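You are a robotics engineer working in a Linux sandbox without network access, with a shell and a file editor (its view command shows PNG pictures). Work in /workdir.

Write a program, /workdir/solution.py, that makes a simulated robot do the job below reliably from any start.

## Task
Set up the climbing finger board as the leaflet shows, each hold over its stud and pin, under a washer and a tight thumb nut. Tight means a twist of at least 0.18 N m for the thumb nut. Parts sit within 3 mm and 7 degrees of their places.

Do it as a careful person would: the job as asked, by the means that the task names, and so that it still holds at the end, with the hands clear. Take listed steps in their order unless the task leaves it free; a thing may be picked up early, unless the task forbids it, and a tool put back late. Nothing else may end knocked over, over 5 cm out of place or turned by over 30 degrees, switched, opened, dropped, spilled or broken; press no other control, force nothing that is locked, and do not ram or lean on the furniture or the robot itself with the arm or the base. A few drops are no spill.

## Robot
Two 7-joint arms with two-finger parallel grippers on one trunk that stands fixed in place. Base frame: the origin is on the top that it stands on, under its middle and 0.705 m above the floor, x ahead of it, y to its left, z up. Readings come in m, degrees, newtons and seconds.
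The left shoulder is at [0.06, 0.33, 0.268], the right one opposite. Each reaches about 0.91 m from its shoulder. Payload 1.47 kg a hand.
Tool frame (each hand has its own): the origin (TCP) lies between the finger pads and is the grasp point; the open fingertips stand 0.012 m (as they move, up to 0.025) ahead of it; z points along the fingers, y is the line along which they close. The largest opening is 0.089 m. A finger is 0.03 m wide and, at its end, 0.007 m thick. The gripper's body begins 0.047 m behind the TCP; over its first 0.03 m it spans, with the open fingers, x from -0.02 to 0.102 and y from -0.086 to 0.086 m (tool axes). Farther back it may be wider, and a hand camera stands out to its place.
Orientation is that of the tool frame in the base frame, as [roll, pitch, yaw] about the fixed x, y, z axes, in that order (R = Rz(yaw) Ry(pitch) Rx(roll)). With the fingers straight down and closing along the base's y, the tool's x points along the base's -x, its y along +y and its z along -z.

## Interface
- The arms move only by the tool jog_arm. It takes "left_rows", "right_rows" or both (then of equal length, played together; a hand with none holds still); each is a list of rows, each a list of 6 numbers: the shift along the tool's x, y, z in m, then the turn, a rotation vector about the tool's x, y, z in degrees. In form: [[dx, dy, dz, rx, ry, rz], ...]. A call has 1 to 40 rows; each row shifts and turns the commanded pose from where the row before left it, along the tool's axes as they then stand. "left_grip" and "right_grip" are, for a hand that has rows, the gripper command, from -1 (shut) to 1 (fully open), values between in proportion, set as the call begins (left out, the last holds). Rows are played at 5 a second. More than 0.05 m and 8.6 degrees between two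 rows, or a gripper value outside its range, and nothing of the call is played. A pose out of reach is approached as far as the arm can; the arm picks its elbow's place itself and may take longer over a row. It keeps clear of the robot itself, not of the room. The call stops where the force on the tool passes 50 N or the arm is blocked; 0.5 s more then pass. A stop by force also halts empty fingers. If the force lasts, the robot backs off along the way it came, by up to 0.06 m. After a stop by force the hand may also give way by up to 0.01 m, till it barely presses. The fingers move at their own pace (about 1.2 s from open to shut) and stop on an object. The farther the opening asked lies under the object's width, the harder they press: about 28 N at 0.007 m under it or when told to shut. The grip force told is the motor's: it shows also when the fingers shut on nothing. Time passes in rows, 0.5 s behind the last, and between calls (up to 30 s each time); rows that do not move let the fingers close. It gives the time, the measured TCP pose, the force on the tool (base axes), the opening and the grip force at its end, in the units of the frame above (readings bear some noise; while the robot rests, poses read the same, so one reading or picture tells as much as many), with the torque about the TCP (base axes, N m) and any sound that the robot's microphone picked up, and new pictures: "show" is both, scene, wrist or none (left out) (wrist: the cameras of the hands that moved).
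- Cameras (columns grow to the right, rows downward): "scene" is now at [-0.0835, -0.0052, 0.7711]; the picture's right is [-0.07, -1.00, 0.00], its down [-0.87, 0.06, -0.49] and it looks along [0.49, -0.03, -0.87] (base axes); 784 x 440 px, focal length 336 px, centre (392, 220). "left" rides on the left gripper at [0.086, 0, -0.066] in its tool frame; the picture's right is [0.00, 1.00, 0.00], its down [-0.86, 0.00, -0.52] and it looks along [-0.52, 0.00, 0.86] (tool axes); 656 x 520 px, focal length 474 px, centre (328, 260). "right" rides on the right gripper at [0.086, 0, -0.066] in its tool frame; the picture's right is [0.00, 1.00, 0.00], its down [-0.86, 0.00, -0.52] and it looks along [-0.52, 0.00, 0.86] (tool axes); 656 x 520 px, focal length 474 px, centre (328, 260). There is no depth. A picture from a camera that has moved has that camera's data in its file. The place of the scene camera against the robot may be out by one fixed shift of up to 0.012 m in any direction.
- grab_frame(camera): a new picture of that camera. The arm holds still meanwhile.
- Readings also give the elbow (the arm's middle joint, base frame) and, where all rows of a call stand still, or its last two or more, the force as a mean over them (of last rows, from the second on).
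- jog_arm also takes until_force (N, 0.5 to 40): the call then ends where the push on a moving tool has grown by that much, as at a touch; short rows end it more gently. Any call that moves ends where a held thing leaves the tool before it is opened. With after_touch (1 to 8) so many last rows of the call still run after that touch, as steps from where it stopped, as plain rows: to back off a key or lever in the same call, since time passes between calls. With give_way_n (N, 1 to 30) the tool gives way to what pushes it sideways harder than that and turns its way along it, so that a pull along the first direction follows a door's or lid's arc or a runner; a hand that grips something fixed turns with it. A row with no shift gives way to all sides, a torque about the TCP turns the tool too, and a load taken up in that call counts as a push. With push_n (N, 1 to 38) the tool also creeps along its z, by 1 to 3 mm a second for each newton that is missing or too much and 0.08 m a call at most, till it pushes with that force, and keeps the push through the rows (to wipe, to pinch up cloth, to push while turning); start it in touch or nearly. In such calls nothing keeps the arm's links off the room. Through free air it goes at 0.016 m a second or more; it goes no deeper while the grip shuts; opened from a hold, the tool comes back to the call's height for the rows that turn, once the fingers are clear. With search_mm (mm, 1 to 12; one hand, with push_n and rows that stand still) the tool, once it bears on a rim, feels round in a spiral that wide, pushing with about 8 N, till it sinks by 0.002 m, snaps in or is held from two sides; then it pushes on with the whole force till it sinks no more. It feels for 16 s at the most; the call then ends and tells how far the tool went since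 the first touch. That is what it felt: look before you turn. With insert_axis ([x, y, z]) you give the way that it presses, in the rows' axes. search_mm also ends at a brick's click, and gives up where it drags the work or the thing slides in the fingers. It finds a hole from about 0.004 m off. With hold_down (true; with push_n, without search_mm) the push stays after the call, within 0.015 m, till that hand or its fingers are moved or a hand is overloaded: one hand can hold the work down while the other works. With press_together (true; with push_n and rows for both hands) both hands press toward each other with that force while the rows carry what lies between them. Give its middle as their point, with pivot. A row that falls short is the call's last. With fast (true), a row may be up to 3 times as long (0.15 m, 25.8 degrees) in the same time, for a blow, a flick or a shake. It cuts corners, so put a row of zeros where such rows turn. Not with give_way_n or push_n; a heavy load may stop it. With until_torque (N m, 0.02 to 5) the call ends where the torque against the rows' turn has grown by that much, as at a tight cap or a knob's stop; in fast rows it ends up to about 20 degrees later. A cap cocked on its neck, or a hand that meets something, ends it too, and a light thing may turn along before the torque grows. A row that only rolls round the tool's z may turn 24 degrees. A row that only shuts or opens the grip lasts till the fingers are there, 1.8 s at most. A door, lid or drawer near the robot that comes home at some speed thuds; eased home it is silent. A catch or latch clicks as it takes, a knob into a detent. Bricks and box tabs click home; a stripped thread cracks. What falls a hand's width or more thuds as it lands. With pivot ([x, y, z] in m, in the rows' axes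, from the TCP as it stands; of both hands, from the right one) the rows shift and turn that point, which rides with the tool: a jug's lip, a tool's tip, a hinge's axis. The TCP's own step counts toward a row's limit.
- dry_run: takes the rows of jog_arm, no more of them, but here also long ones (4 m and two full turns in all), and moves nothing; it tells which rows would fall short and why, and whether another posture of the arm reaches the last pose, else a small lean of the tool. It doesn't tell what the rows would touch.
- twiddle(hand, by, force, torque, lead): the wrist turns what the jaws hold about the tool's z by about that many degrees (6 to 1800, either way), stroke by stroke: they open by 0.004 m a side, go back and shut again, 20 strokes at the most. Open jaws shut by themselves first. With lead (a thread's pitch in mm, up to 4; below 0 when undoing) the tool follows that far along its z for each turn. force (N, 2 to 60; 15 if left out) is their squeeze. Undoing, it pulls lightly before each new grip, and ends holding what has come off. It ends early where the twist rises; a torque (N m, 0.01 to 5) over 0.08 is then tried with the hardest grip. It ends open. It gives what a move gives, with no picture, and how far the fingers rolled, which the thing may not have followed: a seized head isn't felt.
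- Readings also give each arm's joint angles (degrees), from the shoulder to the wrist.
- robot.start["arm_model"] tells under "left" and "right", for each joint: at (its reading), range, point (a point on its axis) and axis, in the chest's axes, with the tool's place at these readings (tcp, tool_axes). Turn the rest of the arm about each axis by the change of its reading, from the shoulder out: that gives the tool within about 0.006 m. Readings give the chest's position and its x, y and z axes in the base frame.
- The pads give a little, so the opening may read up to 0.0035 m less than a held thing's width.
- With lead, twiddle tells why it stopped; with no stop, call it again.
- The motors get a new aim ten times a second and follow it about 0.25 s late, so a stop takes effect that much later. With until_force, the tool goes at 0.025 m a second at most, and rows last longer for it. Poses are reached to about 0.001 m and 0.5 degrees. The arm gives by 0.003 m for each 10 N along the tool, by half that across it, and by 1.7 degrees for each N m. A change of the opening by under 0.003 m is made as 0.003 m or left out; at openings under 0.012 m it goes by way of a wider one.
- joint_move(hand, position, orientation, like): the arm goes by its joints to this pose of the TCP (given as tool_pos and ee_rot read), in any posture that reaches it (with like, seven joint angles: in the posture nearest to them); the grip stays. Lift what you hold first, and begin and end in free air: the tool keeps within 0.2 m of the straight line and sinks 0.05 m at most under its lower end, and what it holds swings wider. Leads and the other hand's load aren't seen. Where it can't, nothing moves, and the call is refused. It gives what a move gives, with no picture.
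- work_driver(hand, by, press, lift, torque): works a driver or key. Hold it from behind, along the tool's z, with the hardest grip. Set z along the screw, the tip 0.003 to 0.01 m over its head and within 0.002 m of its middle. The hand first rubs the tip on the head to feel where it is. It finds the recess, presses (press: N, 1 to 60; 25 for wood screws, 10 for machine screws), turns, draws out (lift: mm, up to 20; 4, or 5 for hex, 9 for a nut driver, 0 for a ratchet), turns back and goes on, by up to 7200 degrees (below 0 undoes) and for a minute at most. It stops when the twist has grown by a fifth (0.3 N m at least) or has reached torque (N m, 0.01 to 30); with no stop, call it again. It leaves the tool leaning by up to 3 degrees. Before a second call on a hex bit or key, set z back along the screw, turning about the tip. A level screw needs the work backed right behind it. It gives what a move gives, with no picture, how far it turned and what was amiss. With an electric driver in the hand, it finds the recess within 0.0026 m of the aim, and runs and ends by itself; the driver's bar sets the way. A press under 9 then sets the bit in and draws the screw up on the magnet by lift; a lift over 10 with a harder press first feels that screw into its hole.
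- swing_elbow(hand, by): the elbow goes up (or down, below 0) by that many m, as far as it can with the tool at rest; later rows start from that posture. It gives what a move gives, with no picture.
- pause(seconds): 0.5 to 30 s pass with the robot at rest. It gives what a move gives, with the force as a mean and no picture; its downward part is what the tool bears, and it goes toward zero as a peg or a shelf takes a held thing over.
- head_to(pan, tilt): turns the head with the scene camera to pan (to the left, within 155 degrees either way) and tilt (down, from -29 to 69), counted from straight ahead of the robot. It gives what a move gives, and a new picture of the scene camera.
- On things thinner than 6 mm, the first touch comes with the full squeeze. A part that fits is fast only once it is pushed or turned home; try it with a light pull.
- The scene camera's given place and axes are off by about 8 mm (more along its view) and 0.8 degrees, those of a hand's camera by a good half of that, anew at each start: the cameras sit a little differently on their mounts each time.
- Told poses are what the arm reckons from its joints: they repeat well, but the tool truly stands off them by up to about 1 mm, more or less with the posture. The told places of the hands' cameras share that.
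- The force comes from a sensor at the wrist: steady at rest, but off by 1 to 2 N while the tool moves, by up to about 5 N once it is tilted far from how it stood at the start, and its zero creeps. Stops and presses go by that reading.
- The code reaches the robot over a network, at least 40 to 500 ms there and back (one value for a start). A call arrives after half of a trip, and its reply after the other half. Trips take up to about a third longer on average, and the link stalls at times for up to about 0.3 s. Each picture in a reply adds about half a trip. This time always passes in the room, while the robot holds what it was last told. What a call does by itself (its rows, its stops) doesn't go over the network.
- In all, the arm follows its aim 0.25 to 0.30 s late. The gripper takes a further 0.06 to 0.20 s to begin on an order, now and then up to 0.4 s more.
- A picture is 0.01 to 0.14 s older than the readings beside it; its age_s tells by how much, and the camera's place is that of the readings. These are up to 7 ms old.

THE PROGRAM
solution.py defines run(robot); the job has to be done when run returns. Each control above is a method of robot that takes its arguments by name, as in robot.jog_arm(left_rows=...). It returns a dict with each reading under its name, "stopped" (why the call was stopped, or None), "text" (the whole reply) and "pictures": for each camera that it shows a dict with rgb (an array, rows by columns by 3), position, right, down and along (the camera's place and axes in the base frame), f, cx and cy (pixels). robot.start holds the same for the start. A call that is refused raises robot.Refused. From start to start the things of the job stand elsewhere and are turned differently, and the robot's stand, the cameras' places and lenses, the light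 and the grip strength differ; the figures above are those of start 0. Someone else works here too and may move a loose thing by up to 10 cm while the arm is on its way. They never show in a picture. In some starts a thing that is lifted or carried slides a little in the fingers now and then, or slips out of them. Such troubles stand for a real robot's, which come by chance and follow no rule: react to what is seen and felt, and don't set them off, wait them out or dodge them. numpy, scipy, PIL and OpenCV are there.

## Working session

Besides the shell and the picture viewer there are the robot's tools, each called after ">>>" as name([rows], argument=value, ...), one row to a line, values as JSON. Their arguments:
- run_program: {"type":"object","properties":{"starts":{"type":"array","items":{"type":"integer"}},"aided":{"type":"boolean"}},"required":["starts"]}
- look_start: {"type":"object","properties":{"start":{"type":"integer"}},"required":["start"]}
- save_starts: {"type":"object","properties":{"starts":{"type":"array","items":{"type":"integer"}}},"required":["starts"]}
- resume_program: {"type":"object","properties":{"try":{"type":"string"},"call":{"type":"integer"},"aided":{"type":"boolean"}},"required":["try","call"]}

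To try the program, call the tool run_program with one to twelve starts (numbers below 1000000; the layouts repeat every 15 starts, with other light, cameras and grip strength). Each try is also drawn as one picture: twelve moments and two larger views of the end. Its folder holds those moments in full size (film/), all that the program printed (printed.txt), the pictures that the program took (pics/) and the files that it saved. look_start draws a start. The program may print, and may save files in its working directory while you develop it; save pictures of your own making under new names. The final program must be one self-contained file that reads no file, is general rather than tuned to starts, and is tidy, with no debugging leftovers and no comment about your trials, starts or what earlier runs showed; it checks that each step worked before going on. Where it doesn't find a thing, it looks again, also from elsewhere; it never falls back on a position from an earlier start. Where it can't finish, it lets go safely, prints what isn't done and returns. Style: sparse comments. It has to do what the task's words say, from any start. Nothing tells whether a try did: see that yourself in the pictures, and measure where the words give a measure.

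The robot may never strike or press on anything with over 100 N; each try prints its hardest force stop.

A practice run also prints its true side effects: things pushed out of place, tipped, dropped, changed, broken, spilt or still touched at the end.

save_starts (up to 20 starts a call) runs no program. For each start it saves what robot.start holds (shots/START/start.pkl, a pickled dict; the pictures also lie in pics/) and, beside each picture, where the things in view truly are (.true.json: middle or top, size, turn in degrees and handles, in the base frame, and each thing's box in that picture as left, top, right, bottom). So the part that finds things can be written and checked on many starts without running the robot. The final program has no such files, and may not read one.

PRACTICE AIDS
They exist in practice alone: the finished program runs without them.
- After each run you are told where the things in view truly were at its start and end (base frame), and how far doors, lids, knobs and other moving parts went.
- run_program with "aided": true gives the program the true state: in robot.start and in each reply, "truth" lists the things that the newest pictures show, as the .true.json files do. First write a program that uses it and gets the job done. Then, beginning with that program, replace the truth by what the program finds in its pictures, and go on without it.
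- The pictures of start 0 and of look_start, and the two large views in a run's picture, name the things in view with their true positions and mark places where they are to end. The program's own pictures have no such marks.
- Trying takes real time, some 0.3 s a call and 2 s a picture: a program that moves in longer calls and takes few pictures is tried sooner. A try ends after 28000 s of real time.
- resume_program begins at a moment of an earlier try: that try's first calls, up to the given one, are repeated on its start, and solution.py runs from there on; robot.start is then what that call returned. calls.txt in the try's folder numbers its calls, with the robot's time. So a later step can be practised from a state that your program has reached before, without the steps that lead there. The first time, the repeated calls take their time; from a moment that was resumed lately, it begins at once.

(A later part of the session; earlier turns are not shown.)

```bash
cd /workdir && cat src/h_survey.py src/i_plan.py
```

```text
# ---------------------------------------------------------------- getting to know the bench

STOCK = {**{shape: 1 for shape in [*RUNGS.values(), *HOLDS.values()]}, WASHER: 4, NUT: 4, PEG: 3}
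PLAN_MIDDLE, PLAN_SCALE = (0.134, 0.0443), 0.314    # the panel "from above" on the leaflet's face
LEAFLET_FACE = pose(turn(0, 59.8), (0, 0, 0.0055))
PEG_SEAT = 6 * MM
NUT_START = 7.5 * MM    # a nut rests this far over its seat until it is turned


def around(slant, first=0, count=8):
    return [(first + 360 * k / count, slant) for k in range(count)]


def paper_share(views, leaflet):
    """How white the worse of the two side margins of a leaflet in that place would be."""
    shares = []
    for side in (-1, 1):
        margin = apply(leaflet @ LEAFLET_FACE, [(side * x, y, 0) for x in (0.19, 0.2) for y in np.arange(0.01, 0.25, 0.01)])
        seen = [view.sample(view.likeness("white"), view.project(margin))[view.shows(view.project(margin))]
                for view in views]
        shares.append(np.concatenate(seen + [np.zeros(8)]).mean())
    return min(shares)


def read_plan(view, leaflet):
    """The steps as (shape, pose on the board) that the leaflet's last panel shows, or None."""
    face = leaflet @ LEAFLET_FACE @ flat_pose(*PLAN_MIDDLE, 0)
    shifts = np.array([(x, y, 0) for x in range(-6, 7) for y in range(-6, 7)]) * MM

    def sampled(image, points):
        drawn = np.array(points) * MM * PLAN_SCALE
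        return view.sample(image, view.project(apply(face, drawn + shifts[:, None]))).mean(1)

    rings = [circle(18, 12, (x, y, 0)) for x, y, _ in STUDS]
    coloured = np.max([view.likeness(colour) for colour in HOLDS], 0)
    pegs = np.array([sampled(view.likeness("purple"), circle(6, 4, (x, y, 0))) for x, y in PEG_HOLES])
    k = (sum(sampled(coloured, ring) for ring in rings) + np.sort(pegs, 0)[-3:].sum(0)).argmax()
    pegs, paper = pegs[:, k], sampled(view.smooth, [(x, y, 0) for x in (-185, 185) for y in (-50, 50)])[k]
    tints = np.float32([[sampled(view.smooth, ring)[k] / paper for ring in rings]])
    off_hue = np.abs(wrapped(cv2.cvtColor(tints, cv2.COLOR_RGB2HSV)[0, :, :1] - [COLOURS[c][0] for c in HOLDS]))
    colours = [list(HOLDS)[i] for i in off_hue.argmin(1)]
    if len(set(colours)) < 4 or off_hue.min(1).max() > 30 or np.sort(pegs)[-3] < np.sort(pegs)[-4] + 0.2:
        return None
    light = [sampled(view.smooth.mean(2), [(x, y, 0) for x in (-12, 0, 12)])[k] for y in DOWEL_ROWS]
    on_board = lambda x, y, z, yaw=0: flat_pose(x * MM, y * MM, z, yaw)
    washer_level = BOARD_TOP + HOLDS["red"].height
    return ([(shape, on_board(0, DOWEL_ROWS[i], BOARD_TOP)) for shape, i in zip(RUNGS.values(), np.argsort(light))]
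            + [(HOLDS[colour], on_board(x, y, BOARD_TOP, yaw)) for colour, (x, y, yaw) in zip(colours, STUDS)]
            + [(WASHER, on_board(x, y, washer_level)) for x, y, _ in STUDS]
            + [(NUT, on_board(x, y, washer_level + WASHER.height)) for x, y, _ in STUDS]
            + [(PEG, on_board(*PEG_HOLES[i], PEG_SEAT)) for i in sorted(np.argsort(pegs)[-3:])])


class Bench:
    """Finds the board, the leaflet and the parts, and keeps track of them."""

    def __init__(self, robot):
        self.room = Room()
        self.arms = [Arm(robot, hand, self.room) for hand in ("right", "left")]
        self.arms[0].other, self.arms[1].other = self.arms[::-1]
        self.steps = None
        self.board_doubted = False

    def nearest_arm(self, point):
        return min(self.arms, key=lambda arm: np.linalg.norm(arm.kin.shoulder[:2] - point[:2]))

    def seek_board(self):
        for arm in self.arms:
            side = np.sign(arm.kin.shoulder[1])
            for x, y in ((0.42, 0.03), (0.42, 0.25), (0.62, 0.1), (0.25, 0.1), (0.45, -0.18), (0.62, 0.35)):
                view = arm.observe(np.array([x, y * side, 0]), 0.5, [(0, 0), (90 * side, 15), (180, 15)])
                board = find_board(view) if view else None
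                if board is not None:
                    return arm, flat_pose(*board[:2, 3], 0, heading(board[:, 0]))
            arm.park()
        raise Trouble("the finger board was not found")

    def seek_leaflet(self, arm, board):
        """Looks across the board to each of its sides; returns the pictures and the leaflet's pose."""
        for side in (90, 0, 180, -90):
            way, views = heading(board[:, 0]) + side, []
            target = board[:3, 3] + turn(2, way) @ (0.2, 0, 0.1)
            for slant, aside in ((35, 0), (25, -35), (25, 35)):
                views += filter(None, [arm.observe(target, 0.5, [(way + 180 + aside, slant)])])
                fits = find_panels(LEAFLET, views, 6) if len(views) > 1 else []
                fits = [f for f in fits if apply(inv(f.pose), views[0].eye)[1] < 0 and paper_share(views, f.pose) > 0.5]
                found = max(fits, key=lambda f: f.score * f.seen, default=None)
                if found and found.score > 0.5:
                    return views, found.pose
        raise Trouble("the leaflet was not found")

    def calibrate(self, arm):
        """Finds the camera's true mount, and with it the board's place, from pictures of the peg holes."""
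        board = self.room.board
        target, yaw = apply(board, (0, -0.04, BOARD_TOP)), heading(board[:, 0])
        views = []
        for reach, bearing, slant, roll in ((0.26, 0, 0, -90), (0.22, -90, 35, -90), (0.22, 0, 35, 0), (0.24, 90, 20, 90),
                                            (0.22, 180, 35, 180), (0.24, -90, 20, 135), (0.24, 45, 25, -135),
                                            (0.24, 135, 25, -45), (0.3, 0, 0, 45)):
            stations = [(yaw + bearing + more, slant) for more in (0, 20, -20)]
            views += filter(None, [arm.observe(target, reach, stations, [yaw + roll + more for more in (0, 20, -20)])])
            if len(views) >= 6:
                arm.mount = MOUNT
                starts = [T for T in map(find_board, views[:3]) if T is not None]
                start = flat_pose(*np.mean(starts, 0)[:2, 3], 0, heading(starts[0][:, 0])) if starts else board
                found = fit(BOARD, start, views, (8, 8, 0.7, 0.03, 0.03, 2), reaches=(22, 16, 10, 6, 4, 2.5, 2, 2),
                            calibrate=True)
                if found.holes > 0.8:
                    arm.calibrated = True
                    return self.room.set_board(found.pose)
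        raise Trouble(f"the {arm.hand} camera could not be calibrated")

    def read_leaflet(self, arm):
        leaflet = self.room.leaflet
        target = apply(leaflet @ LEAFLET_FACE, (*PLAN_MIDDLE, 0))
        facing = heading(-leaflet[:, 1])
        for reach, aside, slant in ((0.26, 0, 45), (0.22, -25, 40), (0.3, 25, 40), (0.2, 0, 35)):
            view = arm.observe(target, reach, [(facing + aside + more, slant) for more in (0, -15, 15)])
            self.steps = view and read_plan(view, fit(LEAFLET, leaflet, [view], (3, 3, 1, 0.3, 0.3, 0.5)).pose)
            if self.steps:
                return
        raise Trouble("the leaflet could not be read")

    def survey(self):
        for arm in self.arms:
            arm.must_jog(shifted(arm.tcp, UP * max(0.36 - arm.tcp[2, 3], 0)), opening=FULL_OPENING)
        self.arms[1].park()
        first, board = self.seek_board()
        self.room.set_board(board)
        views, self.room.leaflet = self.seek_leaflet(first, board)
        for arm in (first, first.other):
            arm.other.park()
            self.calibrate(arm)
            if arm is first:
                self.room.leaflet = fit(LEAFLET, self.room.leaflet, views, (8, 8, 0.3, 0.01, 0.01, 2)).pose
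                self.read_leaflet(arm)
                for each in self.arms:
                    each.fence()
            self.survey_side(arm)

    def survey_side(self, arm):
        """Looks over the bench at the end of the board that is nearer to this arm."""
        board = self.room.board
        side = np.sign((arm.kin.shoulder - arm.other.kin.shoulder) @ board[:3, 0])
        yaw, views = heading(board[:, 0]), []
        for x, y, bearing in ((0.17, -0.1, -90), (0.17, 0.1, -45), (0.36, 0.1, 90), (0.36, -0.13, 180), (0.32, -0.02, 0)):
            target = apply(board, (side * x, y, 0))
            stations = [(yaw + 90 - side * (90 - bearing) + more, 15) for more in (0, 40, -40)]
            view = arm.observe(target, 0.38, stations) or arm.observe(target, 0.38, around(30))
            views += filter(None, [view])
        for found in find_panels(MAT, views)[:1]:
            trays = [fit(TRAY, found.pose @ flat_pose(0, 0, 0, turned), views, (3, 3, 1, 0.1, 0.1, 1), reaches=(3, 2))
                     for turned in (0, 180)]
            tray = max(trays, key=lambda f: f.holes)
            if found.score > 0.4:
                self.room.add_tray(*((TRAY, tray.pose) if tray.holes > 0.4 else (MAT, found.pose)))
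        self.refresh(views)

    def follow_board(self, views, reaches=(16, 10, 6, 4, 2.5, 2), start=None):
        """Updates the place of the board, which lies loose and creeps as it is worked on."""
        start = self.room.board if start is None else start
        start = flat_pose(*start[:2, 3], 0, heading(start[:, 0]))
        found = fit(Assembly(self.room), start, views, (4, 4, 0.7, 0.05, 0.05, 1.5), reaches=reaches)
        note('board', show(found.pose), 'sc %.2f seen %.2f' % (found.score, found.seen))  #D
        self.board_doubted = found.score < 0.45
        if not self.board_doubted:
            self.room.set_board(found.pose)

    def survey_board(self):
        """Pictures of the whole board, whose place is updated from them."""
        middle = apply(self.room.board, UP * BOARD_TOP)
        arm = self.nearest_arm(middle)
        self.take_turn(arm)
        views = self.views_of(arm, middle, 0.34)
        for start in [self.room.board] + [T for T in map(find_board, views) if T is not None]:
            self.follow_board(views, (30, 20, 12, 8, 5, 3, 2), start)
            if not self.board_doubted:
                return views
        raise Lost("the finger board is no longer where it was")

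    def refresh(self, views):
        """Updates the parts from new pictures. One that is not where it was stays on the list until it turns up."""
        for shape in STOCK:
            parts = [part for part in self.room.parts if part.shape is shape and part is not views[0].arm.load]
            for part in parts:
                showing = [view for view in views if view.sees(part.middle, 25)]
                if showing and not part.placed:
                    found = refit(shape, part.pose, showing, (3, 3, 2, 4, 4, 6), (8, 5, 3, 2))
                    part.doubted = not found.convincing
                    if found.convincing and len(showing) > 1:
                        part.move(self.room.settled(shape, found.pose))
            sure = [part for part in parts if not part.doubted]
            if len(sure) < STOCK[shape]:
                for found in find_parts(shape, views, [part.pose for part in sure]):
                    new = Part(shape, self.room.settled(shape, found.pose))
                    if not self.room.bears(new):
                        continue
                    doubted = sorted((np.linalg.norm(p.middle - new.middle), k) for k, p in enumerate(self.room.parts)
                                     if p.shape is shape and p.doubted)
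                    crowded = sum(p.shape is shape for p in self.room.parts) >= STOCK[shape]
                    if doubted and (crowded or doubted[0][0] < 0.11):
                        self.room.parts[doubted[0][1]].move(new.pose)
                        self.room.parts[doubted[0][1]].doubted = False
                    elif not crowded:
                        self.room.parts.append(new)

    def views_of(self, arm, point, reach):
        """Pictures of one place from three sides."""
        first = heading(arm.kin.shoulder - point)
        views = [arm.observe(point, reach, [(first + bearing + more, slant) for more in (0, 30, -30)])
                 for bearing, slant in ((0, 8), (-70, 25), (70, 25))]
        return list(filter(None, views))

    def look_around(self, point, reach=0.3):
        arm = self.nearest_arm(point)
        self.take_turn(arm)
        views = self.views_of(arm, point, reach)
        if len(views) > 1:
            if self.room.on_board(point):
                self.follow_board(views)
            self.refresh(views)
        note('look_around', point, len(views), [(p.shape.name, p.middle * 1e3) for p in self.room.parts if p.doubted], len(self.room.parts))  #D

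    def find_doubted(self):
        """Looks again for each part that was moved, let go or missed since the last time."""
        if self.board_doubted:
            self.survey_board()
        for part in self.room.parts:
            for reach in (0.27, 0.42):
                if part.doubted and part.sought is not part.pose:
                    self.look_around(part.middle, reach)
            part.sought = part.pose if part.doubted else None

    def loose(self, shape):
        return [part for part in self.room.parts if part.shape is shape and not part.placed and not part.doubted]

    def hunt(self, shape):
        """Looks for a part where such parts were last seen, and then all over the bench."""
        board = self.room.board
        lost = [part.middle * (1, 1, 0) for part in self.room.parts if part.shape is shape and part.doubted]
        home = apply(board, (-0.3 if shape in [*HOLDS.values(), *RUNGS.values()] else 0.3, 0, 0))
        places = [apply(board, (x, y, 0)) for x in np.arange(-0.48, 0.5, 0.16) for y in (-0.17, 0.03, 0.2)]
        places = [p for p in places if self.room.clearance(p) > 0.03]
        places.sort(key=lambda p: min(np.linalg.norm(p - q) for q in lost + [home]))
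        for point in lost + places:
            self.look_around(point)
            if self.loose(shape):
                return
        raise Lost(f"a {shape.name} is nowhere to be seen")

    def take_turn(self, arm):
        arm.other.park()
        arm.rise()
        if not arm.load and arm.opening < FULL_OPENING - 4 * MM:
            arm.set_opening(FULL_OPENING)


# ---------------------------------------------------------------- choosing a grasp

MOST_SLANT = 69    # of the tool against the plumb line


@dataclass(eq=False)
class Pinch:
    """A line through a part, in its own frame, along which the fingers can close."""
    centre: np.ndarray
    axes: np.ndarray    # of the tool, before it leans
    width: float
    depths: tuple    # how far past the line the fingertips may reach, in mm, best first
    cost: float = 0.0

    def tool(self, lean, aside, depth):
        return pose(self.axes @ turn(1, lean), self.centre) @ pose(p=(-aside * MM, 0, depth * MM - tip_reach(self.width)))


@lru_cache(None)
def pinches(shape):
    middle = shape.middle
    if shape is WASHER:
        return [Pinch(middle, hand_down(yaw), 22 * MM, (4.5, 3, 1.4)) for yaw in range(0, 360, 30)]
    if shape is NUT:
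        return ([Pinch(UP * 10 * MM, hand_down(yaw), 28.4 * MM, (6.5, 4.5, 3)) for yaw in range(15, 360, 30)]
                + [Pinch(middle, turn(0, side), shape.height, (7, 3), 1) for side in (90, -90)])
    if shape is PEG:
        return [Pinch(UP * z * MM, hand_down(yaw), 25 * MM, (10, 7, 4.5), cost)
                for yaw in range(0, 360, 30) for z, cost in ((56, 0), (63, 0.4), (46, 0.4))]
    if shape in RUNGS.values():
        depth = middle[2] / MM
        return [pinch for yaw in (0, 180) for x in (0, -12, 12, -24, 24, -36, 36) for pinch in (
            Pinch(middle + (x * MM, 0, 0), hand_down(yaw), 24 * MM, (depth - 3, depth / 2 - 1), abs(x) * 0.03),
            *(Pinch(middle + (x * MM, side * 9 * MM, 0), turn(0, -90 * side) @ hand_down(yaw), shape.height, (4,),
                    1 + abs(x) * 0.03) for side in (-1, 1)))]
    ring, found = shape.points[np.isclose(shape.points[:, 2], 8 * MM)], []
    for yaw in range(0, 360, 10):
        R = hand_down(yaw)
        a, b = (np.average(ring, 0, np.exp(side * ring @ R[:, 1] / (0.3 * MM))) for side in (1, -1))
        width, skew = np.ptp(ring @ R[:, 1]), angle_between(a - b, R[:, 1])
        if skew < 9 and width < 76 * MM:
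            found.append(Pinch((a + b) / 2 - UP * MM, R, width, (4.8, 3.2), skew * 0.08 + (width / MM - 50) * 0.03))
    return found


def approach(T):
    """The way by which the fingers leave a part without rubbing it."""
    return unit(UP - T[:3, 1] * T[2, 1])


@dataclass(eq=False)
class Plan:
    arm: Arm
    part: Part
    tool: np.ndarray    # in the part's frame
    width: float
    opening: float    # for the way down to the part
    goal: np.ndarray    # of the part
    release: float    # opening at the goal
    cost: float
    mounts: bool = False


def fingertips(T, width):
    return apply(T, block((-15, 15), (-width / 2 / MM - 6, width / 2 / MM + 6), (tip_reach(width) / MM,)))


def rounded(T, step):
    return np.round(np.r_[T[:3, :3].ravel() * 20, T[:3, 3] / step] + 0.13).astype(int).tobytes()


class Planner:
    """Looks for the easiest way for one arm to take a part from where it lies to one of several goals."""

    def __init__(self, room, arm, part):
        self.room, self.arm, self.part = room, arm, part
        self.tightness, self.strains, self.in_range = {}, {}, {}

    def room_for(self, T, width, plays):
        """The cost of the tightness around the hand at T, and the opening to come or go with."""
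        key = rounded(T, 0.3 * MM), width, plays
        if key in self.tightness:
            return self.tightness[key]
        tips, best = fingertips(T, width), (np.inf, None)
        clear = min(tips[:, 2].min(), self.room.gap(tips, self.room.slabs, 0.01).min()) > 0.4 * MM
        for k, play in enumerate(plays if clear else ()):
            opening = min(width + play * MM, FULL_OPENING)
            surface, things = self.room.hand_gaps(T, (width, opening), self.part)
            for by in (0.012, 0.025, 0.045) if min(surface, things) > 0.4 * MM else ():
                things = min(things, self.room.hand_gaps(shifted(T, approach(T) * by), (opening,), self.part)[1])
            cost = 0.3 * k + 0.4 * max(2 - surface / MM, 0) + 0.15 * max(4 - things / MM, 0)
            if surface > 0.4 * MM and things > 0.8 * MM and cost < best[0]:
                best = cost, opening
            if best[0] < 0.3 * (k + 1):
                break
        self.tightness[key] = best
        return best

    def strain(self, T, grip=None):
        """The cost of the arm's posture for coming straight down to T."""
        key = rounded(T, 0.03)
        if key not in self.strains:
            above = self.arm.raised(T, None if grip is None else self.part, grip)
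            self.strains[key] = self.arm.best_posture(above, [T])[1]
        return self.strains[key]

    def reachable(self, T):
        key = rounded(T, 0.015)
        if key not in self.in_range:
            self.in_range[key] = (angle_between(T[:3, 2], -UP) < MOST_SLANT
                                  and len(self.arm.kin.postures(shifted(T, UP * 0.04))) > 0)
        return self.in_range[key]

    def arrival(self, tool, width, goals):
        """The best of the goals, each given as (cost, pose), with its whole cost and the opening to leave with."""
        options = []
        for cost, goal in goals:
            T = goal @ tool
            if len(options) < 5 and self.reachable(T):
                tight, opening = self.room_for(T, width, (10, 6))
                if tight < np.inf and self.strain(T, inv(tool)) < np.inf:
                    options.append((cost + tight + self.strain(T, inv(tool)), goal, opening))
                    if options[-1][0] < cost + 0.8:
                        break
        return min(options, key=lambda option: option[0], default=(np.inf, None, None))

    def search(self, goals_for, mounts=False, limit=np.inf):
        """goals_for(tool, width, start) lists the goals for a grasp of the part that lies at start."""
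        shape, T = self.part.shape, self.part.pose
        if shape in (WASHER, PEG) and T[2, 2] < 0.99:
            T = T @ pose(turn(2, heading(T[2, :3])))
        candidates = []
        for start in [T, T @ shape.half_turn(0)][:1 + shape.reversible]:
            for pinch in pinches(shape):
                for lean in [*range(-180, 180, 10), 67]:
                    R = start[:3, :3] @ pinch.axes @ turn(1, lean)
                    slant, off_axis = angle_between(R[:, 2], -UP), angle_between(R[:, 2], -start[:3, 2])
                    if slant < MOST_SLANT and not (mounts and off_axis > MOST_SLANT) and abs(R[2, 1]) < 0.5:
                        failed = sum(turn_between(R, failure) < 25 for failure in self.part.failures)
                        cost = pinch.cost + 0.02 * (off_axis + slant) + 3 * abs(R[2, 1]) + 1.5 * failed
                        candidates.append((cost + 0.001 * turn_between(R, self.arm.tcp), start, pinch, lean))
        best, found = None, 0
        for cost, start, pinch, lean in sorted(candidates, key=lambda c: c[0]):
            if cost + 0.6 + 0.15 * found > limit:
                break
            if not self.reachable(start @ pinch.tool(lean, 0, pinch.depths[0])):
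                continue
            shifts = sorted((0.05 * abs(aside) + 0.2 * (pinch.depths[0] - depth), aside, depth)
                            for aside in (0, -5, 5, -10, 10) for depth in pinch.depths)
            tried = 0
            for extra, aside, depth in shifts:
                tool = pinch.tool(lean, aside, depth)
                if cost + extra + 0.6 > limit or tried > 2:
                    break
                tight, opening = self.room_for(start @ tool, pinch.width, (14, 9, 5))
                if cost + extra + tight + 0.6 >= limit:
                    continue
                total = cost + extra + tight + self.strain(start @ tool)
                if total + 0.3 >= limit:
                    break
                tried += 1
                more, goal, release = self.arrival(tool, pinch.width, goals_for(tool, pinch.width, start))
                found += more < np.inf
                if total + more < limit:
                    limit, back = total + more, inv(self.part.pose) @ start
                    best = Plan(self.arm, self.part, back @ tool, pinch.width, opening, goal @ inv(back), release,
                                limit, mounts)
        return best

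    def direct(self, target, limit=np.inf):
        """A plan that ends with the part at its place on the board; a washer is let go a little above it."""
        shape = self.part.shape
        target = shifted(self.room.board @ target, UP * NUT_START * (shape is NUT))

        def goals(tool, width, start):
            if not shape.round:
                return [(0, target @ flat_pose(0, 0, 0, yaw)) for yaw in (0, 180)[:1 + shape.reversible]]
            now, then = heading((start @ tool)[:, 1]), heading((target @ tool)[:, 1])
            drop = max(3.5 * MM - fingertips(tool, width)[:, 2].min(), 2 * MM) if shape is WASHER else 0
            return [(max(drop - 6 * MM, 0) * 300, target @ flat_pose(0, 0, drop, yaw - then))
                    for yaw in sorted(range(0, 360, 30), key=lambda yaw: abs(wrapped(yaw - now))) if drop < 10 * MM]

        return self.search(goals, True, limit)

    def spots(self, away_from, count=5):
        """Free places near the middle of the bench; on the board itself only for want of better."""
        room, shape = self.room, self.part.shape
        size = shape.size if shape is PEG else np.linalg.norm((shape.points - shape.middle)[:, :2], axis=1).max()
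        holes = apply(room.board, np.c_[PEG_HOLES, np.zeros(6)] * MM)[:, :2]
        steps, places = np.arange(-0.16, 0.161, 0.01), []
        for slab in room.slabs:
            grid = apply(inv(slab.back), [(x, y, slab.high) for x in steps for y in steps])
            places.append(grid[slab.beside(grid) < -size - 0.012])
        places = np.vstack(places)
        free = np.minimum(room.gap(places + UP * 5 * MM, room.things(self.part), 0.09), room.clearance(places) - 0.04)
        free = np.minimum(free, cKDTree(holes).query(places[:, :2])[0] - 0.005) - size
        cost = np.linalg.norm(places - room.board[:3, 3], axis=1) + 12 * np.maximum(0.04 - free, 0)
        cost[places[:, 2] > BOARD_TOP / 2] += np.inf if shape is PEG or away_from is not None else 0.3
        cost[free < 0.006] = np.inf
        if away_from is not None:
            cost[np.linalg.norm(places - away_from, axis=1) < 0.13] = np.inf
        spots = []
        while len(spots) < count and cost.min() < np.inf:
            spots.append(places[cost.argmin()])
            cost[np.linalg.norm(places - spots[-1], axis=1) < 0.08] = np.inf
        return spots

    def resting_goals(self, tilts, away_from=None):
        """A lister of goals on free spots, with the part's axis at one of the tilts, given as (cost, degrees)."""
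        shape, spots = self.part.shape, self.spots(away_from)

        def goals(tool, width, start):
            axis, found = start[:3, 2], []
            toward = axis if axis[2] > -0.9 else -(start @ tool)[:3, 2] + 0.05 * (start @ tool)[:3, 0]
            for cost, tilt in tilts:
                R = swing(axis, turn(2, heading(toward)) @ turn(1, tilt) @ UP) @ start[:3, :3]
                lift = 0.5 * MM - ((shape.points - shape.middle) @ R[2]).min()
                if angle_between(R @ tool[:3, 2], -UP) < MOST_SLANT:
                    found += [(cost + 0.2 * k, pose(turn(2, yaw) @ R, spot + UP * lift) @ pose(p=-shape.middle))
                              for k, spot in enumerate(spots) for yaw in (0, 45, -45, 90, -90, 135, -135, 180)]
            return found

        return goals

    def aside(self, tilts, away_from=None, limit=np.inf):
        """A plan that sets the part down on a free spot, for a better grasp or to be out of the way."""
        return self.search(self.resting_goals(tilts, away_from), False, limit)

    def unload(self):
        """A plan that sets down the part that the arm holds."""
        arm, tool = self.arm, inv(self.arm.grip)
        for tilts in (righting_tilts(self.part.shape), [(0, 90)]):
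            goals = self.resting_goals(tilts)(tool, arm.opening, arm.tcp @ arm.grip)
            cost, goal, release = self.arrival(tool, arm.opening, goals)
            if goal is not None:
                return Plan(arm, self.part, tool, arm.opening, release, goal, release, cost)
        return None


def righting_tilts(shape):
    """Tilts from which a part that is let go comes to stand upright, each with its cost."""
    return [(0, 0)] if shape is PEG else [(0, 0), (1, 15), (2, 25)] + [(3, 35), (4, 45)] * (shape is not NUT)
```

```bash
cd /workdir && cat src/j_job.py; cat dev.py hook.py devsol.py dv.py ldstate.py
```

```text
# ---------------------------------------------------------------- doing the job

PITCH = 1.25    # mm
TIGHT = 0.27    # N m
SQUEEZE = 10 * MM
ATTEMPTS = 12


def entry_level(shape):
    """The height at which a part first meets what it goes on or into."""
    return BOARD_TOP if shape is PEG else DOWEL_TOP if shape in RUNGS.values() else STUD_TOP


def lined_up(shape, T, goal):
    """The goal; for a round part that is at T, with the spin that it has."""
    return pose(swing(T[:3, 2], goal[:3, 2]) @ T[:3, :3], goal[:3, 3]) if shape.round else goal


def sits_at(shape, T, goal):
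    """Whether a part at T is at the goal; a nut may be anywhere on its thread."""
    off = inv(goal) @ T
    turned = angle_between(off[:3, 2], UP) if shape.round else turn_between(off, np.eye(4))
    if shape.reversible:
        turned = min(turned, 180 - turned)
    x, y, z = apply(off, shape.middle) - shape.middle
    return turned < 6 and np.hypot(x, y) < 2.7 * MM and -2.5 * MM < z < 2.5 * MM + NUT_START * (shape is NUT)


def seen_at(shape, goal, views):
    """The part's pose, if the pictures show such a part at the goal."""
    guesses = [goal @ flat_pose(0, 0, 0, spin) for spin in ((0, 10, 20) if shape is NUT else (0,))]
    found = best_fit(shape, guesses, views, doubts=(2, 2, 2, 3, 3, 10), reaches=(8, 5, 3, 2))
    note('seen_at', shape.name, show(inv(goal) @ found.pose), 'sc %.2f h %.2f seen %.2f' % (found.score, found.holes, found.seen))  #D
    near = np.abs(apply(found.pose, shape.middle) - apply(goal, shape.middle))[2] < 2.5 * MM
    return found.pose if found.score > 0.5 and near and sits_at(shape, found.pose, goal) else None


class Job(Bench):
    def __init__(self, robot):
        super().__init__(robot)
        self.done = {}    # the part of each finished step

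    def on_board(self, part):
        return self.room.on_board(part.middle)

    def plan_with(self, parts, make):
        """The best plan that make(planner, limit) gives for one of the parts, with the nearer arm if it can."""
        nearest = self.nearest_arm(parts[0].middle)
        for arm in (nearest, nearest.other):
            arm.other.park()
            best = None
            for part in parts:
                if not best or best.cost > 4:
                    best = make(Planner(self.room, arm, part), best.cost if best else np.inf) or best
            if best:
                return best
        return None

    def plan_aside(self, parts, away_from=None):
        shape = parts[0].shape
        return (self.plan_with(parts, lambda planner, limit: planner.aside(righting_tilts(shape), away_from, limit))
                or self.plan_with(parts, lambda planner, limit: planner.aside([(0, 90)], away_from, limit)))

    def choose(self, shape, target):
        """The next move toward the target: straight there, by way of a better grasp, or to clear the way."""
        others = [part for kind in STOCK if kind is not shape for part in self.loose(kind)]
        for stray in filter(self.on_board, others):
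            plan = self.plan_aside([stray], apply(self.room.board, target[:3, 3]))
            if plan:
                return plan
        reach = lambda part: np.linalg.norm(self.nearest_arm(part.middle).kin.shoulder[:2] - part.middle[:2])
        parts = sorted(self.loose(shape),
                       key=lambda part: reach(part) - 0.3 * abs(part.pose[2, 2]) + 0.1 * len(part.failures))
        for group in filter(None, (list(filter(self.on_board, parts)), parts)):
            plan = self.plan_with(group, lambda planner, limit: planner.direct(target, limit))
            if plan and not plan.part.moved:
                plan = Planner(self.room, plan.arm, plan.part).aside(righting_tilts(shape), limit=plan.cost - 2.5) or plan
            plan = plan or self.plan_aside(group)
            if plan:
                return plan
        crowding = [(other.solid.gap(part.middle) - 0.6 * other.middle[2], other, part)
                    for part in parts for other in others + parts if other is not part]
        for gap, other, part in sorted(crowding, key=lambda entry: entry[0]):
            plan = gap < 0.07 and self.plan_aside([other], part.middle)
            if plan:
                return plan
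        raise Lost(f"no grasp reaches the {shape.name}")

    def look_past_pegs(self, arm):
        """A picture without the places where a peg in the board could be taken for the one that is handled."""
        view = arm.look()
        for part in self.room.parts:
            if part.placed and part.shape is PEG:
                view.cover(PEG.bodies, part.pose)
        return view

    def track(self, part, views):
        """Refines the part's pose from close by, and checks that the last picture still shows it there."""
        shape = part.shape
        found = refit(shape, part.pose, views, (3, 3, 0.6, 6, 6, 8), (12, 8, 5, 3, 2))
        last = fit(shape, found.pose, views[-1:], (0.5, 0.5, 0.5, 2, 2, 2), reaches=(3, 2))
        moved = np.linalg.norm(apply(found.pose, shape.middle) - part.middle)
        note('track', part.shape.name, show(found.pose), 'sc %.2f h %.2f seen %.2f last %.2f moved %.1f turn %.1f' % (found.score, found.holes, found.seen, last.score, moved * 1e3, turn_between(found.pose, part.pose)))  #D
        if last.score < 0.33 or moved > (5 if found.convincing else 2.5) * MM:
            raise Trouble(f"the {shape.name} is not where it was")
        part.move(found.pose)

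    def pick(self, plan):
        arm, part = plan.arm, plan.part
        self.take_turn(arm)
        T = part.pose @ plan.tool
        arm.go(arm.raised(T), [T])
        views = [arm.look()]
        self.track(part, views)
        T = part.pose @ plan.tool
        top = apply(part.pose, part.shape.points)[:, 2].max()
        near = shifted(T, approach(T) * (top + 6 * MM - fingertips(T, plan.width)[:, 2].min()))
        arm.must_jog(near, step=0.005, opening=plan.opening, until_force=6)
        self.track(part, views + [arm.look()])
        T, unloaded = part.pose @ plan.tool, arm.force
        way = approach(T) * distance(T, near)
        arm.must_jog(shifted(T, way), T, step=0.003, until_force=6)
        arm.set_opening(plan.width - SQUEEZE)
        note('closed %.1f of %.1f' % (arm.opening * 1e3, plan.width * 1e3), 'F', arm.force, show(inv(T) @ arm.tcp))  #D
        if not -5 * MM < arm.opening - plan.width < 3 * MM:
            arm.set_opening(plan.opening)
            raise Trouble(f"the fingers missed the {part.shape.name}")
        gripped = arm.tcp
        arm.load, arm.grip = part, pose(p=(inv(gripped) @ T)[:3, 3] * (1, 0, 1)) @ inv(plan.tool)
        for _ in range(3):
            if arm.jog(shifted(gripped, way), step=0.003, until_force=6) or unloaded[2] - arm.force[2] > 3:
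                break
        note('lifted', arm.force - unloaded)  #D
        if unloaded[2] - arm.force[2] > 3 or distance(arm.tcp, gripped) < 5 * MM:
            arm.jog(gripped, step=0.003)
            self.let_go(arm, plan.opening)
            raise Trouble(f"the {part.shape.name} does not come free")
        arm.rise()

    def sight_load(self, arm, view):
        """Sees how the part sits in the fingers, where it may have slid, most likely downward."""
        shape, up, across = arm.load.shape, approach(arm.tcp), arm.tcp[:3, 1]
        axes, spin = np.c_[np.cross(across, up), across, up], 1 if shape.round else 4
        held, back = arm.tcp @ arm.grip @ pose(p=shape.middle), pose(p=-shape.middle)
        slides = [nudged(held, np.r_[axes @ (x, 0, z) * MM, across * np.radians(tilt)]) @ back
                  for x, z in ((0, 0), (0, -3), (0, -7), (-5, 0), (5, 0)) for tilt in (-12, 0, 12)]
        fits = [fit(shape, held @ back, [view], (1, 0.4, 0.5, 1, 3, spin), axes)]
        fits += [fit(shape, T, [view], (1, 0.4, 1.5, 1.5, 8, spin), axes) for T in slides]

        def belief(found):
            x, _, z = (apply(found.pose, shape.middle) - held[:3, 3]) @ axes / MM
            return found.merit - 0.03 * abs(x) - max(0.04 * z, -0.012 * z) - 0.003 * turn_between(found.pose, held)

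        found = max(fits, key=lambda f: belief(f) + 0.03 * (f is fits[0]))
        for f in {fits[0]: 0, found: 0}: note('in hand', shape.name, (apply(f.pose, shape.middle) - held[:3, 3]) @ axes * 1e3, np.degrees(rotvec(f.pose[:3, :3] @ held[:3, :3].T)) @ axes, 'sc %.2f h %.2f seen %.2f open %.1f' % (f.score, f.holes, f.seen, arm.opening * 1e3))  #D
        if found.convincing or found is fits[0] and found.score > 0.4:
            arm.grip = inv(arm.tcp) @ found.pose
        arm.load.move(arm.tcp @ arm.grip)

    def tool_for(self, arm, goal, above=0.0):
        return shifted(lined_up(arm.load.shape, arm.tcp @ arm.grip, goal), UP * above) @ inv(arm.grip)

    def bring(self, plan, above):
        """Carries the part to about that height over its goal."""
        arm, T = plan.arm, plan.goal @ plan.tool
        arm.go(arm.raised(T, arm.load, arm.grip), [T])
        if not arm.jog(shifted(T, UP * above), step=0.005, until_force=4):
            arm.must_jog(shifted(arm.tcp, UP * 0.006))

    def let_go(self, arm, opening):
        part, arm.load = arm.load, None
        part.move(arm.tcp @ arm.grip)
        part.doubted = True
        arm.set_opening(opening)
        arm.must_jog(shifted(arm.tcp, approach(arm.tcp) * 0.03), step=0.006)

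    def set_aside(self, plan):
        arm = plan.arm
        self.bring(plan, 0.012)
        self.sight_load(arm, arm.look())
        arm.must_jog(self.tool_for(arm, plan.goal, 0.012))
        arm.jog(self.tool_for(arm, plan.goal, -2 * MM), step=0.0012, until_force=3)
        plan.part.moved = True
        self.let_go(arm, plan.release)

    def press_home(self, arm, level):
        """Pushes straight down to the level, again after each touch, so that chamfers guide the part."""
        washer, left = arm.load.shape is WASHER, np.inf
        for _ in range(5):
            before, left = left, (arm.tcp @ arm.grip)[2, 3] - level
            note('left %.1f' % (left * 1e3), 'F', arm.force, show(arm.tcp @ arm.grip))  #D
            if left < 2 * MM or before - left < 0.3 * MM:
                break
            arm.jog(shifted(arm.tcp, -UP * (left + 2 * MM * (not washer))), step=0.0016, until_force=3 if washer else 6)
        return (arm.tcp @ arm.grip)[2, 3] - level < 3.2 * MM

    def mount(self, plan):
        arm, shape, room = plan.arm, plan.part.shape, self.room
        place = inv(room.board) @ plan.goal
        above = entry_level(shape) - place[2, 3] + 4 * MM
        self.bring(plan, above)
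        for aside in (0, 0, 1.6 * MM, -1.6 * MM):
            view = self.look_past_pegs(arm)
            self.sight_load(arm, view)
            self.follow_board([view])
            goal = shifted(room.board @ place, np.cross(arm.tcp[:3, 1], UP) * aside)
            if self.board_doubted:
                raise Trouble("the finger board is not where it was")
            if min(room.hand_gaps(self.tool_for(arm, goal), (arm.opening,), arm.load)) < -1.5 * MM:
                raise Trouble(f"the {shape.name} has slid too far in the fingers")
            for _ in range(3):
                if distance(arm.tcp, self.tool_for(arm, goal, above)) > 0.4 * MM:
                    arm.must_jog(self.tool_for(arm, goal, above), step=0.002, rest=1)
            note('aimed', show(inv(shifted(goal, UP * above)) @ arm.tcp @ arm.grip))  #D
            start = arm.tcp
            if self.press_home(arm, goal[2, 3]) and (shape is not WASHER or self.still_level(arm)):
                return self.let_go(arm, plan.release)
            arm.must_jog(shifted(arm.tcp, UP * (start[2, 3] - arm.tcp[2, 3])), step=0.004)
        raise Trouble(f"the {shape.name} does not go home")

    def still_level(self, arm):
        """A washer that met the stud with its face has been tipped in the fingers."""
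        found = fit(WASHER, arm.tcp @ arm.grip, [arm.look()], (1, 1, 1, 3, 3, 1), reaches=(6, 4, 2.5, 2))
        note('level', show(inv(arm.tcp @ arm.grip) @ found.pose), 'sc %.2f h %.2f' % (found.score, found.holes))  #D
        return found.score > 0.35

    def confirm(self, arm, shape, target):
        """The part's pose if the hand's camera shows it at its place on the board while the hand rises."""
        views = [self.look_past_pegs(arm)]
        arm.rise()
        views.append(self.look_past_pegs(arm))
        self.follow_board(views)
        return seen_at(shape, self.room.board @ target, views)

    def straddle(self, nut):
        """Sets open fingers beside two flats of a nut, with the arm free to turn it; returns that arm."""
        def way(arm, pinch):
            T = nut.pose @ pinch.tool(0, 0, pinch.depths[0])
            then = [T @ pose(turn(2, roll)) for roll in (0, 60, 120, 180, 210)]
            return arm.best_posture(arm.raised(T), then)[1], then

        arms = sorted(self.arms, key=lambda arm: distance(arm.tcp, nut.pose))
        for arm in arms:
            arm.other.park()
            arm.rise()
            cost, then = min((way(arm, pinch) for pinch in pinches(NUT)[:12]), key=lambda option: option[0])
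            if cost < np.inf:
                arm.go(arm.raised(then[0]), then)
                arm.must_jog(then[0], step=0.005, opening=0.044, until_force=6)
                note('straddle', arm.q, show(arm.tcp))  #D
                return arm
        raise Trouble("no arm can turn the thumb nut")

    def twist(self, arm, by):
        """Turns the nut between the fingers; returns how far, and whether it stopped at the full torque."""
        rolled = arm.call("twiddle", hand=arm.hand, by=by, lead=PITCH, torque=TIGHT)["fingers rolled"] or 0
        return rolled, "torque asked for" in (arm.stopped or "")

    def screw(self, nut, target):
        """Turns a nut down its stud; returns whether it is tight on its washer."""
        seat = self.room.board @ target
        arm = self.straddle(nut)
        grip, turned, tight = inv(arm.tcp) @ nut.pose, 0.0, False
        needed = (nut.pose[2, 3] - seat[2, 3]) / MM / PITCH * 360
        while not tight and turned < needed + 900:
            rolled, stalled = self.twist(arm, 600)
            turned += max(rolled, 30)
            if stalled:
                rolled, stalled = self.twist(arm, 120)
                turned, tight = turned + rolled, stalled and rolled < 60
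            nut.move(lined_up(NUT, arm.tcp @ grip, shifted(seat, UP * max(needed - turned, 0) / 360 * PITCH * MM)))
            note('turned %.0f of %.0f' % (turned, needed), arm.q, 'gap %.1f' % (arm.gaps(arm.q[None], True)[0] * 1e3), show(arm.tcp))  #D
            if not tight and arm.gaps(arm.q[None], True)[0] < 0.012:
                break
        jammed = tight and turned < needed - 600
        if jammed:
            arm.call("twiddle", hand=arm.hand, by=-max(turned, 90), lead=-PITCH, force=40)
            arm.set_opening(0.044)
        arm.must_jog(shifted(arm.tcp, UP * 0.03), step=0.006)
        seen, again = self.confirm(arm, NUT, target) is not None, nut.tightened
        nut.tightened = tight and not jammed
        return nut.tightened and (seen or again)

    def recover(self):
        """Empties the hands and takes them out from among the parts."""
        for arm in self.arms:
            for _ in range(3):
                try:
                    arm.rise()
                    plan = arm.load and Planner(self.room, arm, arm.load).unload()
                    if plan:
                        self.set_aside(plan)
                    if not arm.load:
                        break
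                except Trouble as trouble:
                    note('RECOVER', trouble)  #D
                    continue
            if arm.load:
                arm.jog(shifted(arm.tcp, -UP * arm.tcp[2, 3]), step=0.004, until_force=4)
                self.let_go(arm, arm.opening + 8 * MM)

    def fetch(self, shape, target):
        """Makes one move toward the target; returns the part if it is then seen there."""
        plan = self.choose(shape, target)
        arm, part, grasp = plan.arm, plan.part, plan.part.pose @ plan.tool
        note('PLAN', part.shape.name, plan.mounts, arm.hand, 'cost %.1f' % plan.cost, show(grasp), '->', show(plan.goal @ plan.tool), 'open %.0f' % (plan.opening * 1e3))  #D
        try:
            self.pick(plan)
            if not plan.mounts:
                return self.set_aside(plan)
            self.mount(plan)
        except Trouble:
            part.doubted = True
            part.failures.append(grasp)
            raise
        T = self.confirm(arm, shape, shifted(target, UP * NUT_START * (shape is NUT)))
        if T is None:
            return None
        part.move(T)
        return part

    def attempt(self, shape, target):
        """Returns the part once it is at the target for good."""
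        self.find_doubted()
        if not self.loose(shape):
            self.hunt(shape)
        there = [part for part in self.loose(shape) if sits_at(shape, part.pose, self.room.board @ target)]
        part = there[0] if there else self.fetch(shape, target)
        if not part:
            return None
        if shape is NUT:
            part.move(lined_up(NUT, part.pose, flat_pose(*part.pose[:3, 3])))
            part.doubted = True
            if not self.screw(part, target):
                return None
        part.move(lined_up(shape, flat_pose(0, 0, 0, heading(part.pose[:, 0])), self.room.board @ target))
        part.placed, part.doubted = True, False
        return part

    def do_step(self, k):
        shape, target = self.steps[k]
        for _ in range(ATTEMPTS):
            try:
                part = self.attempt(shape, target)
            except Lost:
                raise
            except Trouble as trouble:
                note('TROUBLE', trouble)  #D
                self.recover()
                continue
            if part:
                self.done[k] = part
                return
        raise Lost(f"the {shape.name} could not be put in place")

    def inspect(self):
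        """Looks the board over, and reopens the step of each rung or peg that is not seen at its place."""
        views = self.survey_board()
        for k, part in list(self.done.items()):
            if (part.shape is PEG or part.shape in RUNGS.values()) and seen_at(part.shape, part.pose, views) is None:
                part.placed, part.doubted = False, True
                del self.done[k]

    def work(self):
        self.survey()
        self.build()

    def build(self):
        for last in (False, True):
            for k in range(len(self.steps)):
                if k not in self.done:
                    save_state(self, f'state{k}.pkl'); note('STEP', k)  #D
                    self.do_step(k)
            if not last:
                self.inspect()

    def withdraw(self):
        self.recover()
        for arm in self.arms:
            arm.park()

    def undone(self):
        if not self.steps:
            return "the whole set-up"
        return ", ".join(shape.name for k, (shape, _) in enumerate(self.steps) if k not in self.done)


def run(robot):
    job = Job(robot)
    try:
        job.work()
    except Trouble as trouble:
        print(f"Stopped: {trouble}. Not done: {job.undone()}.")
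    try:
        job.withdraw()
    except Trouble as trouble:
        print(f"The arms are not parked: {trouble}.")
    save_state(job)  #D
import pickle,glob,os
SRC=''.join(open(f).read() for f in sorted(glob.glob('/workdir/src/*.py')))
exec(compile(SRC,'src','exec'))
np.set_printoptions(precision=4,suppress=True,linewidth=170)
from scipy.optimize import least_squares
# development hooks: log calls, save pictures and state
import time as _t
_LOG=open('log.txt','w',buffering=1);_N=[0];_T0=_t.process_time();_CALLS=[0];_NOW=[0]
def note(*a): print(f'[{_CALLS[0]} p{_N[0]} t{_NOW[0]:.0f} c{_t.process_time()-_T0:.0f}]',*a,file=_LOG)
def show(T): return 'p%s r%s'%(' '.join('%.1f'%x for x in T[:3,3]*1e3).join('[]'),' '.join('%.1f'%x for x in Rotation.from_matrix(T[:3,:3]).as_euler('xyz',degrees=True)).join('[]'))
np.set_printoptions(precision=2,suppress=True,linewidth=200)
def _look(self):
    r=self.robot.grab_frame(camera=self.hand);p=r['pictures'][self.hand];_CALLS[0]+=1
    d=dict(p,opening=self.opening,hand=self.hand,mount=self.mount,board=self.room.board,calibrated=self.calibrated,placed=[x.placed for x in self.room.parts],q=self.q,tcp=self.tcp,truth=r.get('truth'),load=self.load and self.load.shape.name,grip=self.grip,parts=[(x.shape.name,x.pose) for x in self.room.parts])
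    d['rgb']=cv2.imencode('.png',p['rgb'])[1]
    pickle.dump(d,open(f'p{_N[0]:03d}.pkl','wb'));v=View(p,self);v.n=_N[0];_N[0]+=1
    return v
Arm.look=_look
_read=Arm.read
def read(self,reply): _read(self,reply);_NOW[0]=reply['time_s']
Arm.read=read
_call=Arm.call
def call(self,control,**a):
    try: reply=_call(self,control,**a);_CALLS[0]+=1
    except Refusal as e: note('REFUSED',e);raise
    except Trouble as e: _CALLS[0]+=1;note('SLIP',control,self.stopped,self.opening,show(self.tcp));raise
    if control=='twiddle':
        if 'fingers rolled' not in reply:
            import re;note('KEYS',list(reply));reply['fingers rolled']=float(re.search(r'fingers rolled: (\S+)',reply['text']).group(1))
    extra=' '.join(l for l in self.text.splitlines() if not l.startswith(('left_','right_','time_s','chest','head pan')))
    if self.stopped or control not in('jog_arm','joint_move') or any(w in extra for w in('leant','heard','sound','short','touch')):
        note('  ',self.hand,control,{k:v for k,v in a.items() if 'rows' not in k and k not in('like','hand','position','orientation')},'|',str(self.stopped)[:100],'|',extra.replace(str(self.stopped),'~')[:200],'F',self.force,'z%.1f'%(self.tcp[2,3]*1e3))
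    return reply
Arm.call=call
def save_state(job,name='state.pkl'):
    r=job.room
    pickle.dump(dict(leaflet=r.leaflet,board=r.board,trays=[(s.name,T) for s,T in r.trays],parts=[(p.shape.name,p.pose,p.placed) for p in r.parts],
      arms=[(a.mount,r.board,a.q) for a in job.arms],steps=[(s.name,T) for s,T in job.steps or []],calls=_CALLS[0],done={k:r.parts.index(p) for k,p in getattr(job,'done',{}).items()},doubted=[p.doubted for p in r.parts]),open(name,'wb'))
exec(open('/workdir/ldstate.py').read())
def load_state(job,name):
    d=pickle.load(open(name,'rb'));restore(job,d);_CALLS[0]=d['calls'];return d
exec(open('/workdir/dev.py').read());exec(open('/workdir/hook.py').read())
_run=run
def run(robot):
    _run(robot)
exec(open('/workdir/dev.py').read())
from ld import L,S,uv,xy
from mont import mont
import time,sys
class FA:
    def __init__(s): s.mount=MOUNT.copy();s.opening=.089;s.calibrated=False;s.room=Room();s.tcp=np.eye(4)
def load(run,ids,arm):
    out=[]
    for i in ids:
        p=L(run,i);arm.opening=p.get('opening',.089);out.append(View(p,arm))
    return out
def show(T): return 'p%s rpy%s'%(np.round(T[:3,3]*1e3,2),np.round(Rotation.from_matrix(T[:3,:3]).as_euler('xyz',degrees=True),2))
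def overlay(view,items,zoom=1,box=None,gamma=1):
    im=np.ascontiguousarray(view.rgb[:,:,::-1]);o=np.zeros(2)
    if gamma!=1: im=(255*(im/255.)**gamma).astype(np.uint8)
    if box is not None:
        c=view.project(box[0]) if len(box[0])==3 else np.array(box[0]);o=np.round(c-np.array(box[1:])/2)
        im=cv2.warpAffine(im,np.array([[1,0,-o[0]],[0,1,-o[1]]]),tuple(box[1:]))
    im=cv2.resize(im,None,fx=zoom,fy=zoom,interpolation=cv2.INTER_CUBIC)
    for shape,T in items:
        for P,N,k in shape.edges(apply(inv(T),view.eye),(5 if zoom>2 else 4)/view.scale(apply(T,shape.middle))):
            if not len(P): continue
            px=view.project(apply(T,P))
            for p,ok in zip(px,view.shows(px)):
                q=(p-o+.5)*zoom-.5
                if np.abs(q).max()<5000: cv2.circle(im,tuple(np.round(q*8).astype(int)),8 if zoom>1.5 else 4,(255,255,0) if ok else (255,0,255),-1,cv2.LINE_AA,3)
    return im
B0=flat_pose(.416,.093,0,45)
def calib(run,ids):
    arm=FA();V=load(run,ids,arm)
    f=fit(BOARD,B0,V,(5,5,1,.1,.1,2),reaches=(20,14,10,6,4,2.5,2,2),calibrate=True);arm.calibrated=True
    for v in V: v.covered=None
    return arm,f,V
def grid(im,low,step,every=20):
    im=np.ascontiguousarray(np.nan_to_num(im)[::-1,:,::-1].astype(np.uint8));h,w=im.shape[:2]
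    for g in range(-600,700,every):
        x=int(round((g*MM-low[0])/step));y=h-1-int(round((g*MM-low[1])/step))
        cv2.line(im,(x,0),(x,8),(0,0,255));cv2.putText(im,str(g),(x,18),0,.33,(255,0,0));cv2.line(im,(0,y),(8,y),(0,0,255));cv2.putText(im,str(g),(9,y),0,.33,(255,0,0))
    return im
def mosaic(V,plane,low,high,step):
    st=[]
    for v in V:
        im,ok=v.flattened(plane,low,high,step);im[~ok]=np.nan;st.append(im)
    import warnings;warnings.simplefilter('ignore')
    return grid(np.nanmedian(st,0),low,step)
def rp(run,i,arms=None):
    p=pickle.load(open(glob.glob(f'/workdir/runs/{run}*/p{i:03d}.pkl')[0],'rb'));p['rgb']=cv2.imdecode(p['rgb'],1)
    a=FA() if arms is None else arms[p['hand']]
    if arms is None: a.mount=p['mount'];a.calibrated=p.get('calibrated',p['board'] is not None);a.room.board=p['board']
    a.opening=p['opening'];a.tcp=p['tcp'];a.load=None;v=View(p,a);v.p=p;return v
def state(run,name='state.pkl'): return pickle.load(open(glob.glob(f'/workdir/runs/{run}*/{name}')[0],'rb'))
BY={s.name:s for s in STOCK}
def pics(run,ids,out='v/a.png',cols=5,scale=.5,items=None):
    ims=[]
    for i in ids:
        v=rp(run,i);ims.append(overlay(v,items) if items else v.rgb[:,:,::-1].copy())
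    mont(ims,cols,out,scale,list(ids))
class FR:
    class Refused(Exception): pass
    def __init__(s,i=4): s.start=S(i)
exec(open('/workdir/ldstate.py').read())
def note(*a): pass
def bench(run,name='state.pkl'):
    job=Job(FR());restore(job,state(run,name),True);return job
def restore(job,d,poses=False):
    r=job.room;by={s.name:s for s in [*STOCK,MAT,TRAY]}
    r.leaflet=d['leaflet'];r.parts=[]
    if 'trays' in d: r.trays=[(by[n],T) for n,T in d['trays']]
    else: r.trays=[(TRAY if any(np.allclose(p['back'],s['back']) for p in d['posts']) else MAT,inv(s['back'])) for s in d['slabs'][1:]]
    r.set_board(d['arms'][0][1])
    for n,T,pl in d['parts']: p=Part(by[n],T);p.placed=pl;r.parts.append(p)
    for a,(m,b,q) in zip(job.arms,d['arms']):
        a.mount,a.calibrated=m,True
        if poses: a.q=q;a.tcp=a.kin.tool(q)
        a.fence()
    job.steps=[(by[n],T) for n,T in d['steps']]
    job.done={k:r.parts[i] for k,i in d.get('done',{}).items()}
    for p,x in zip(r.parts,d.get('doubted',[])): p.doubted=x
```

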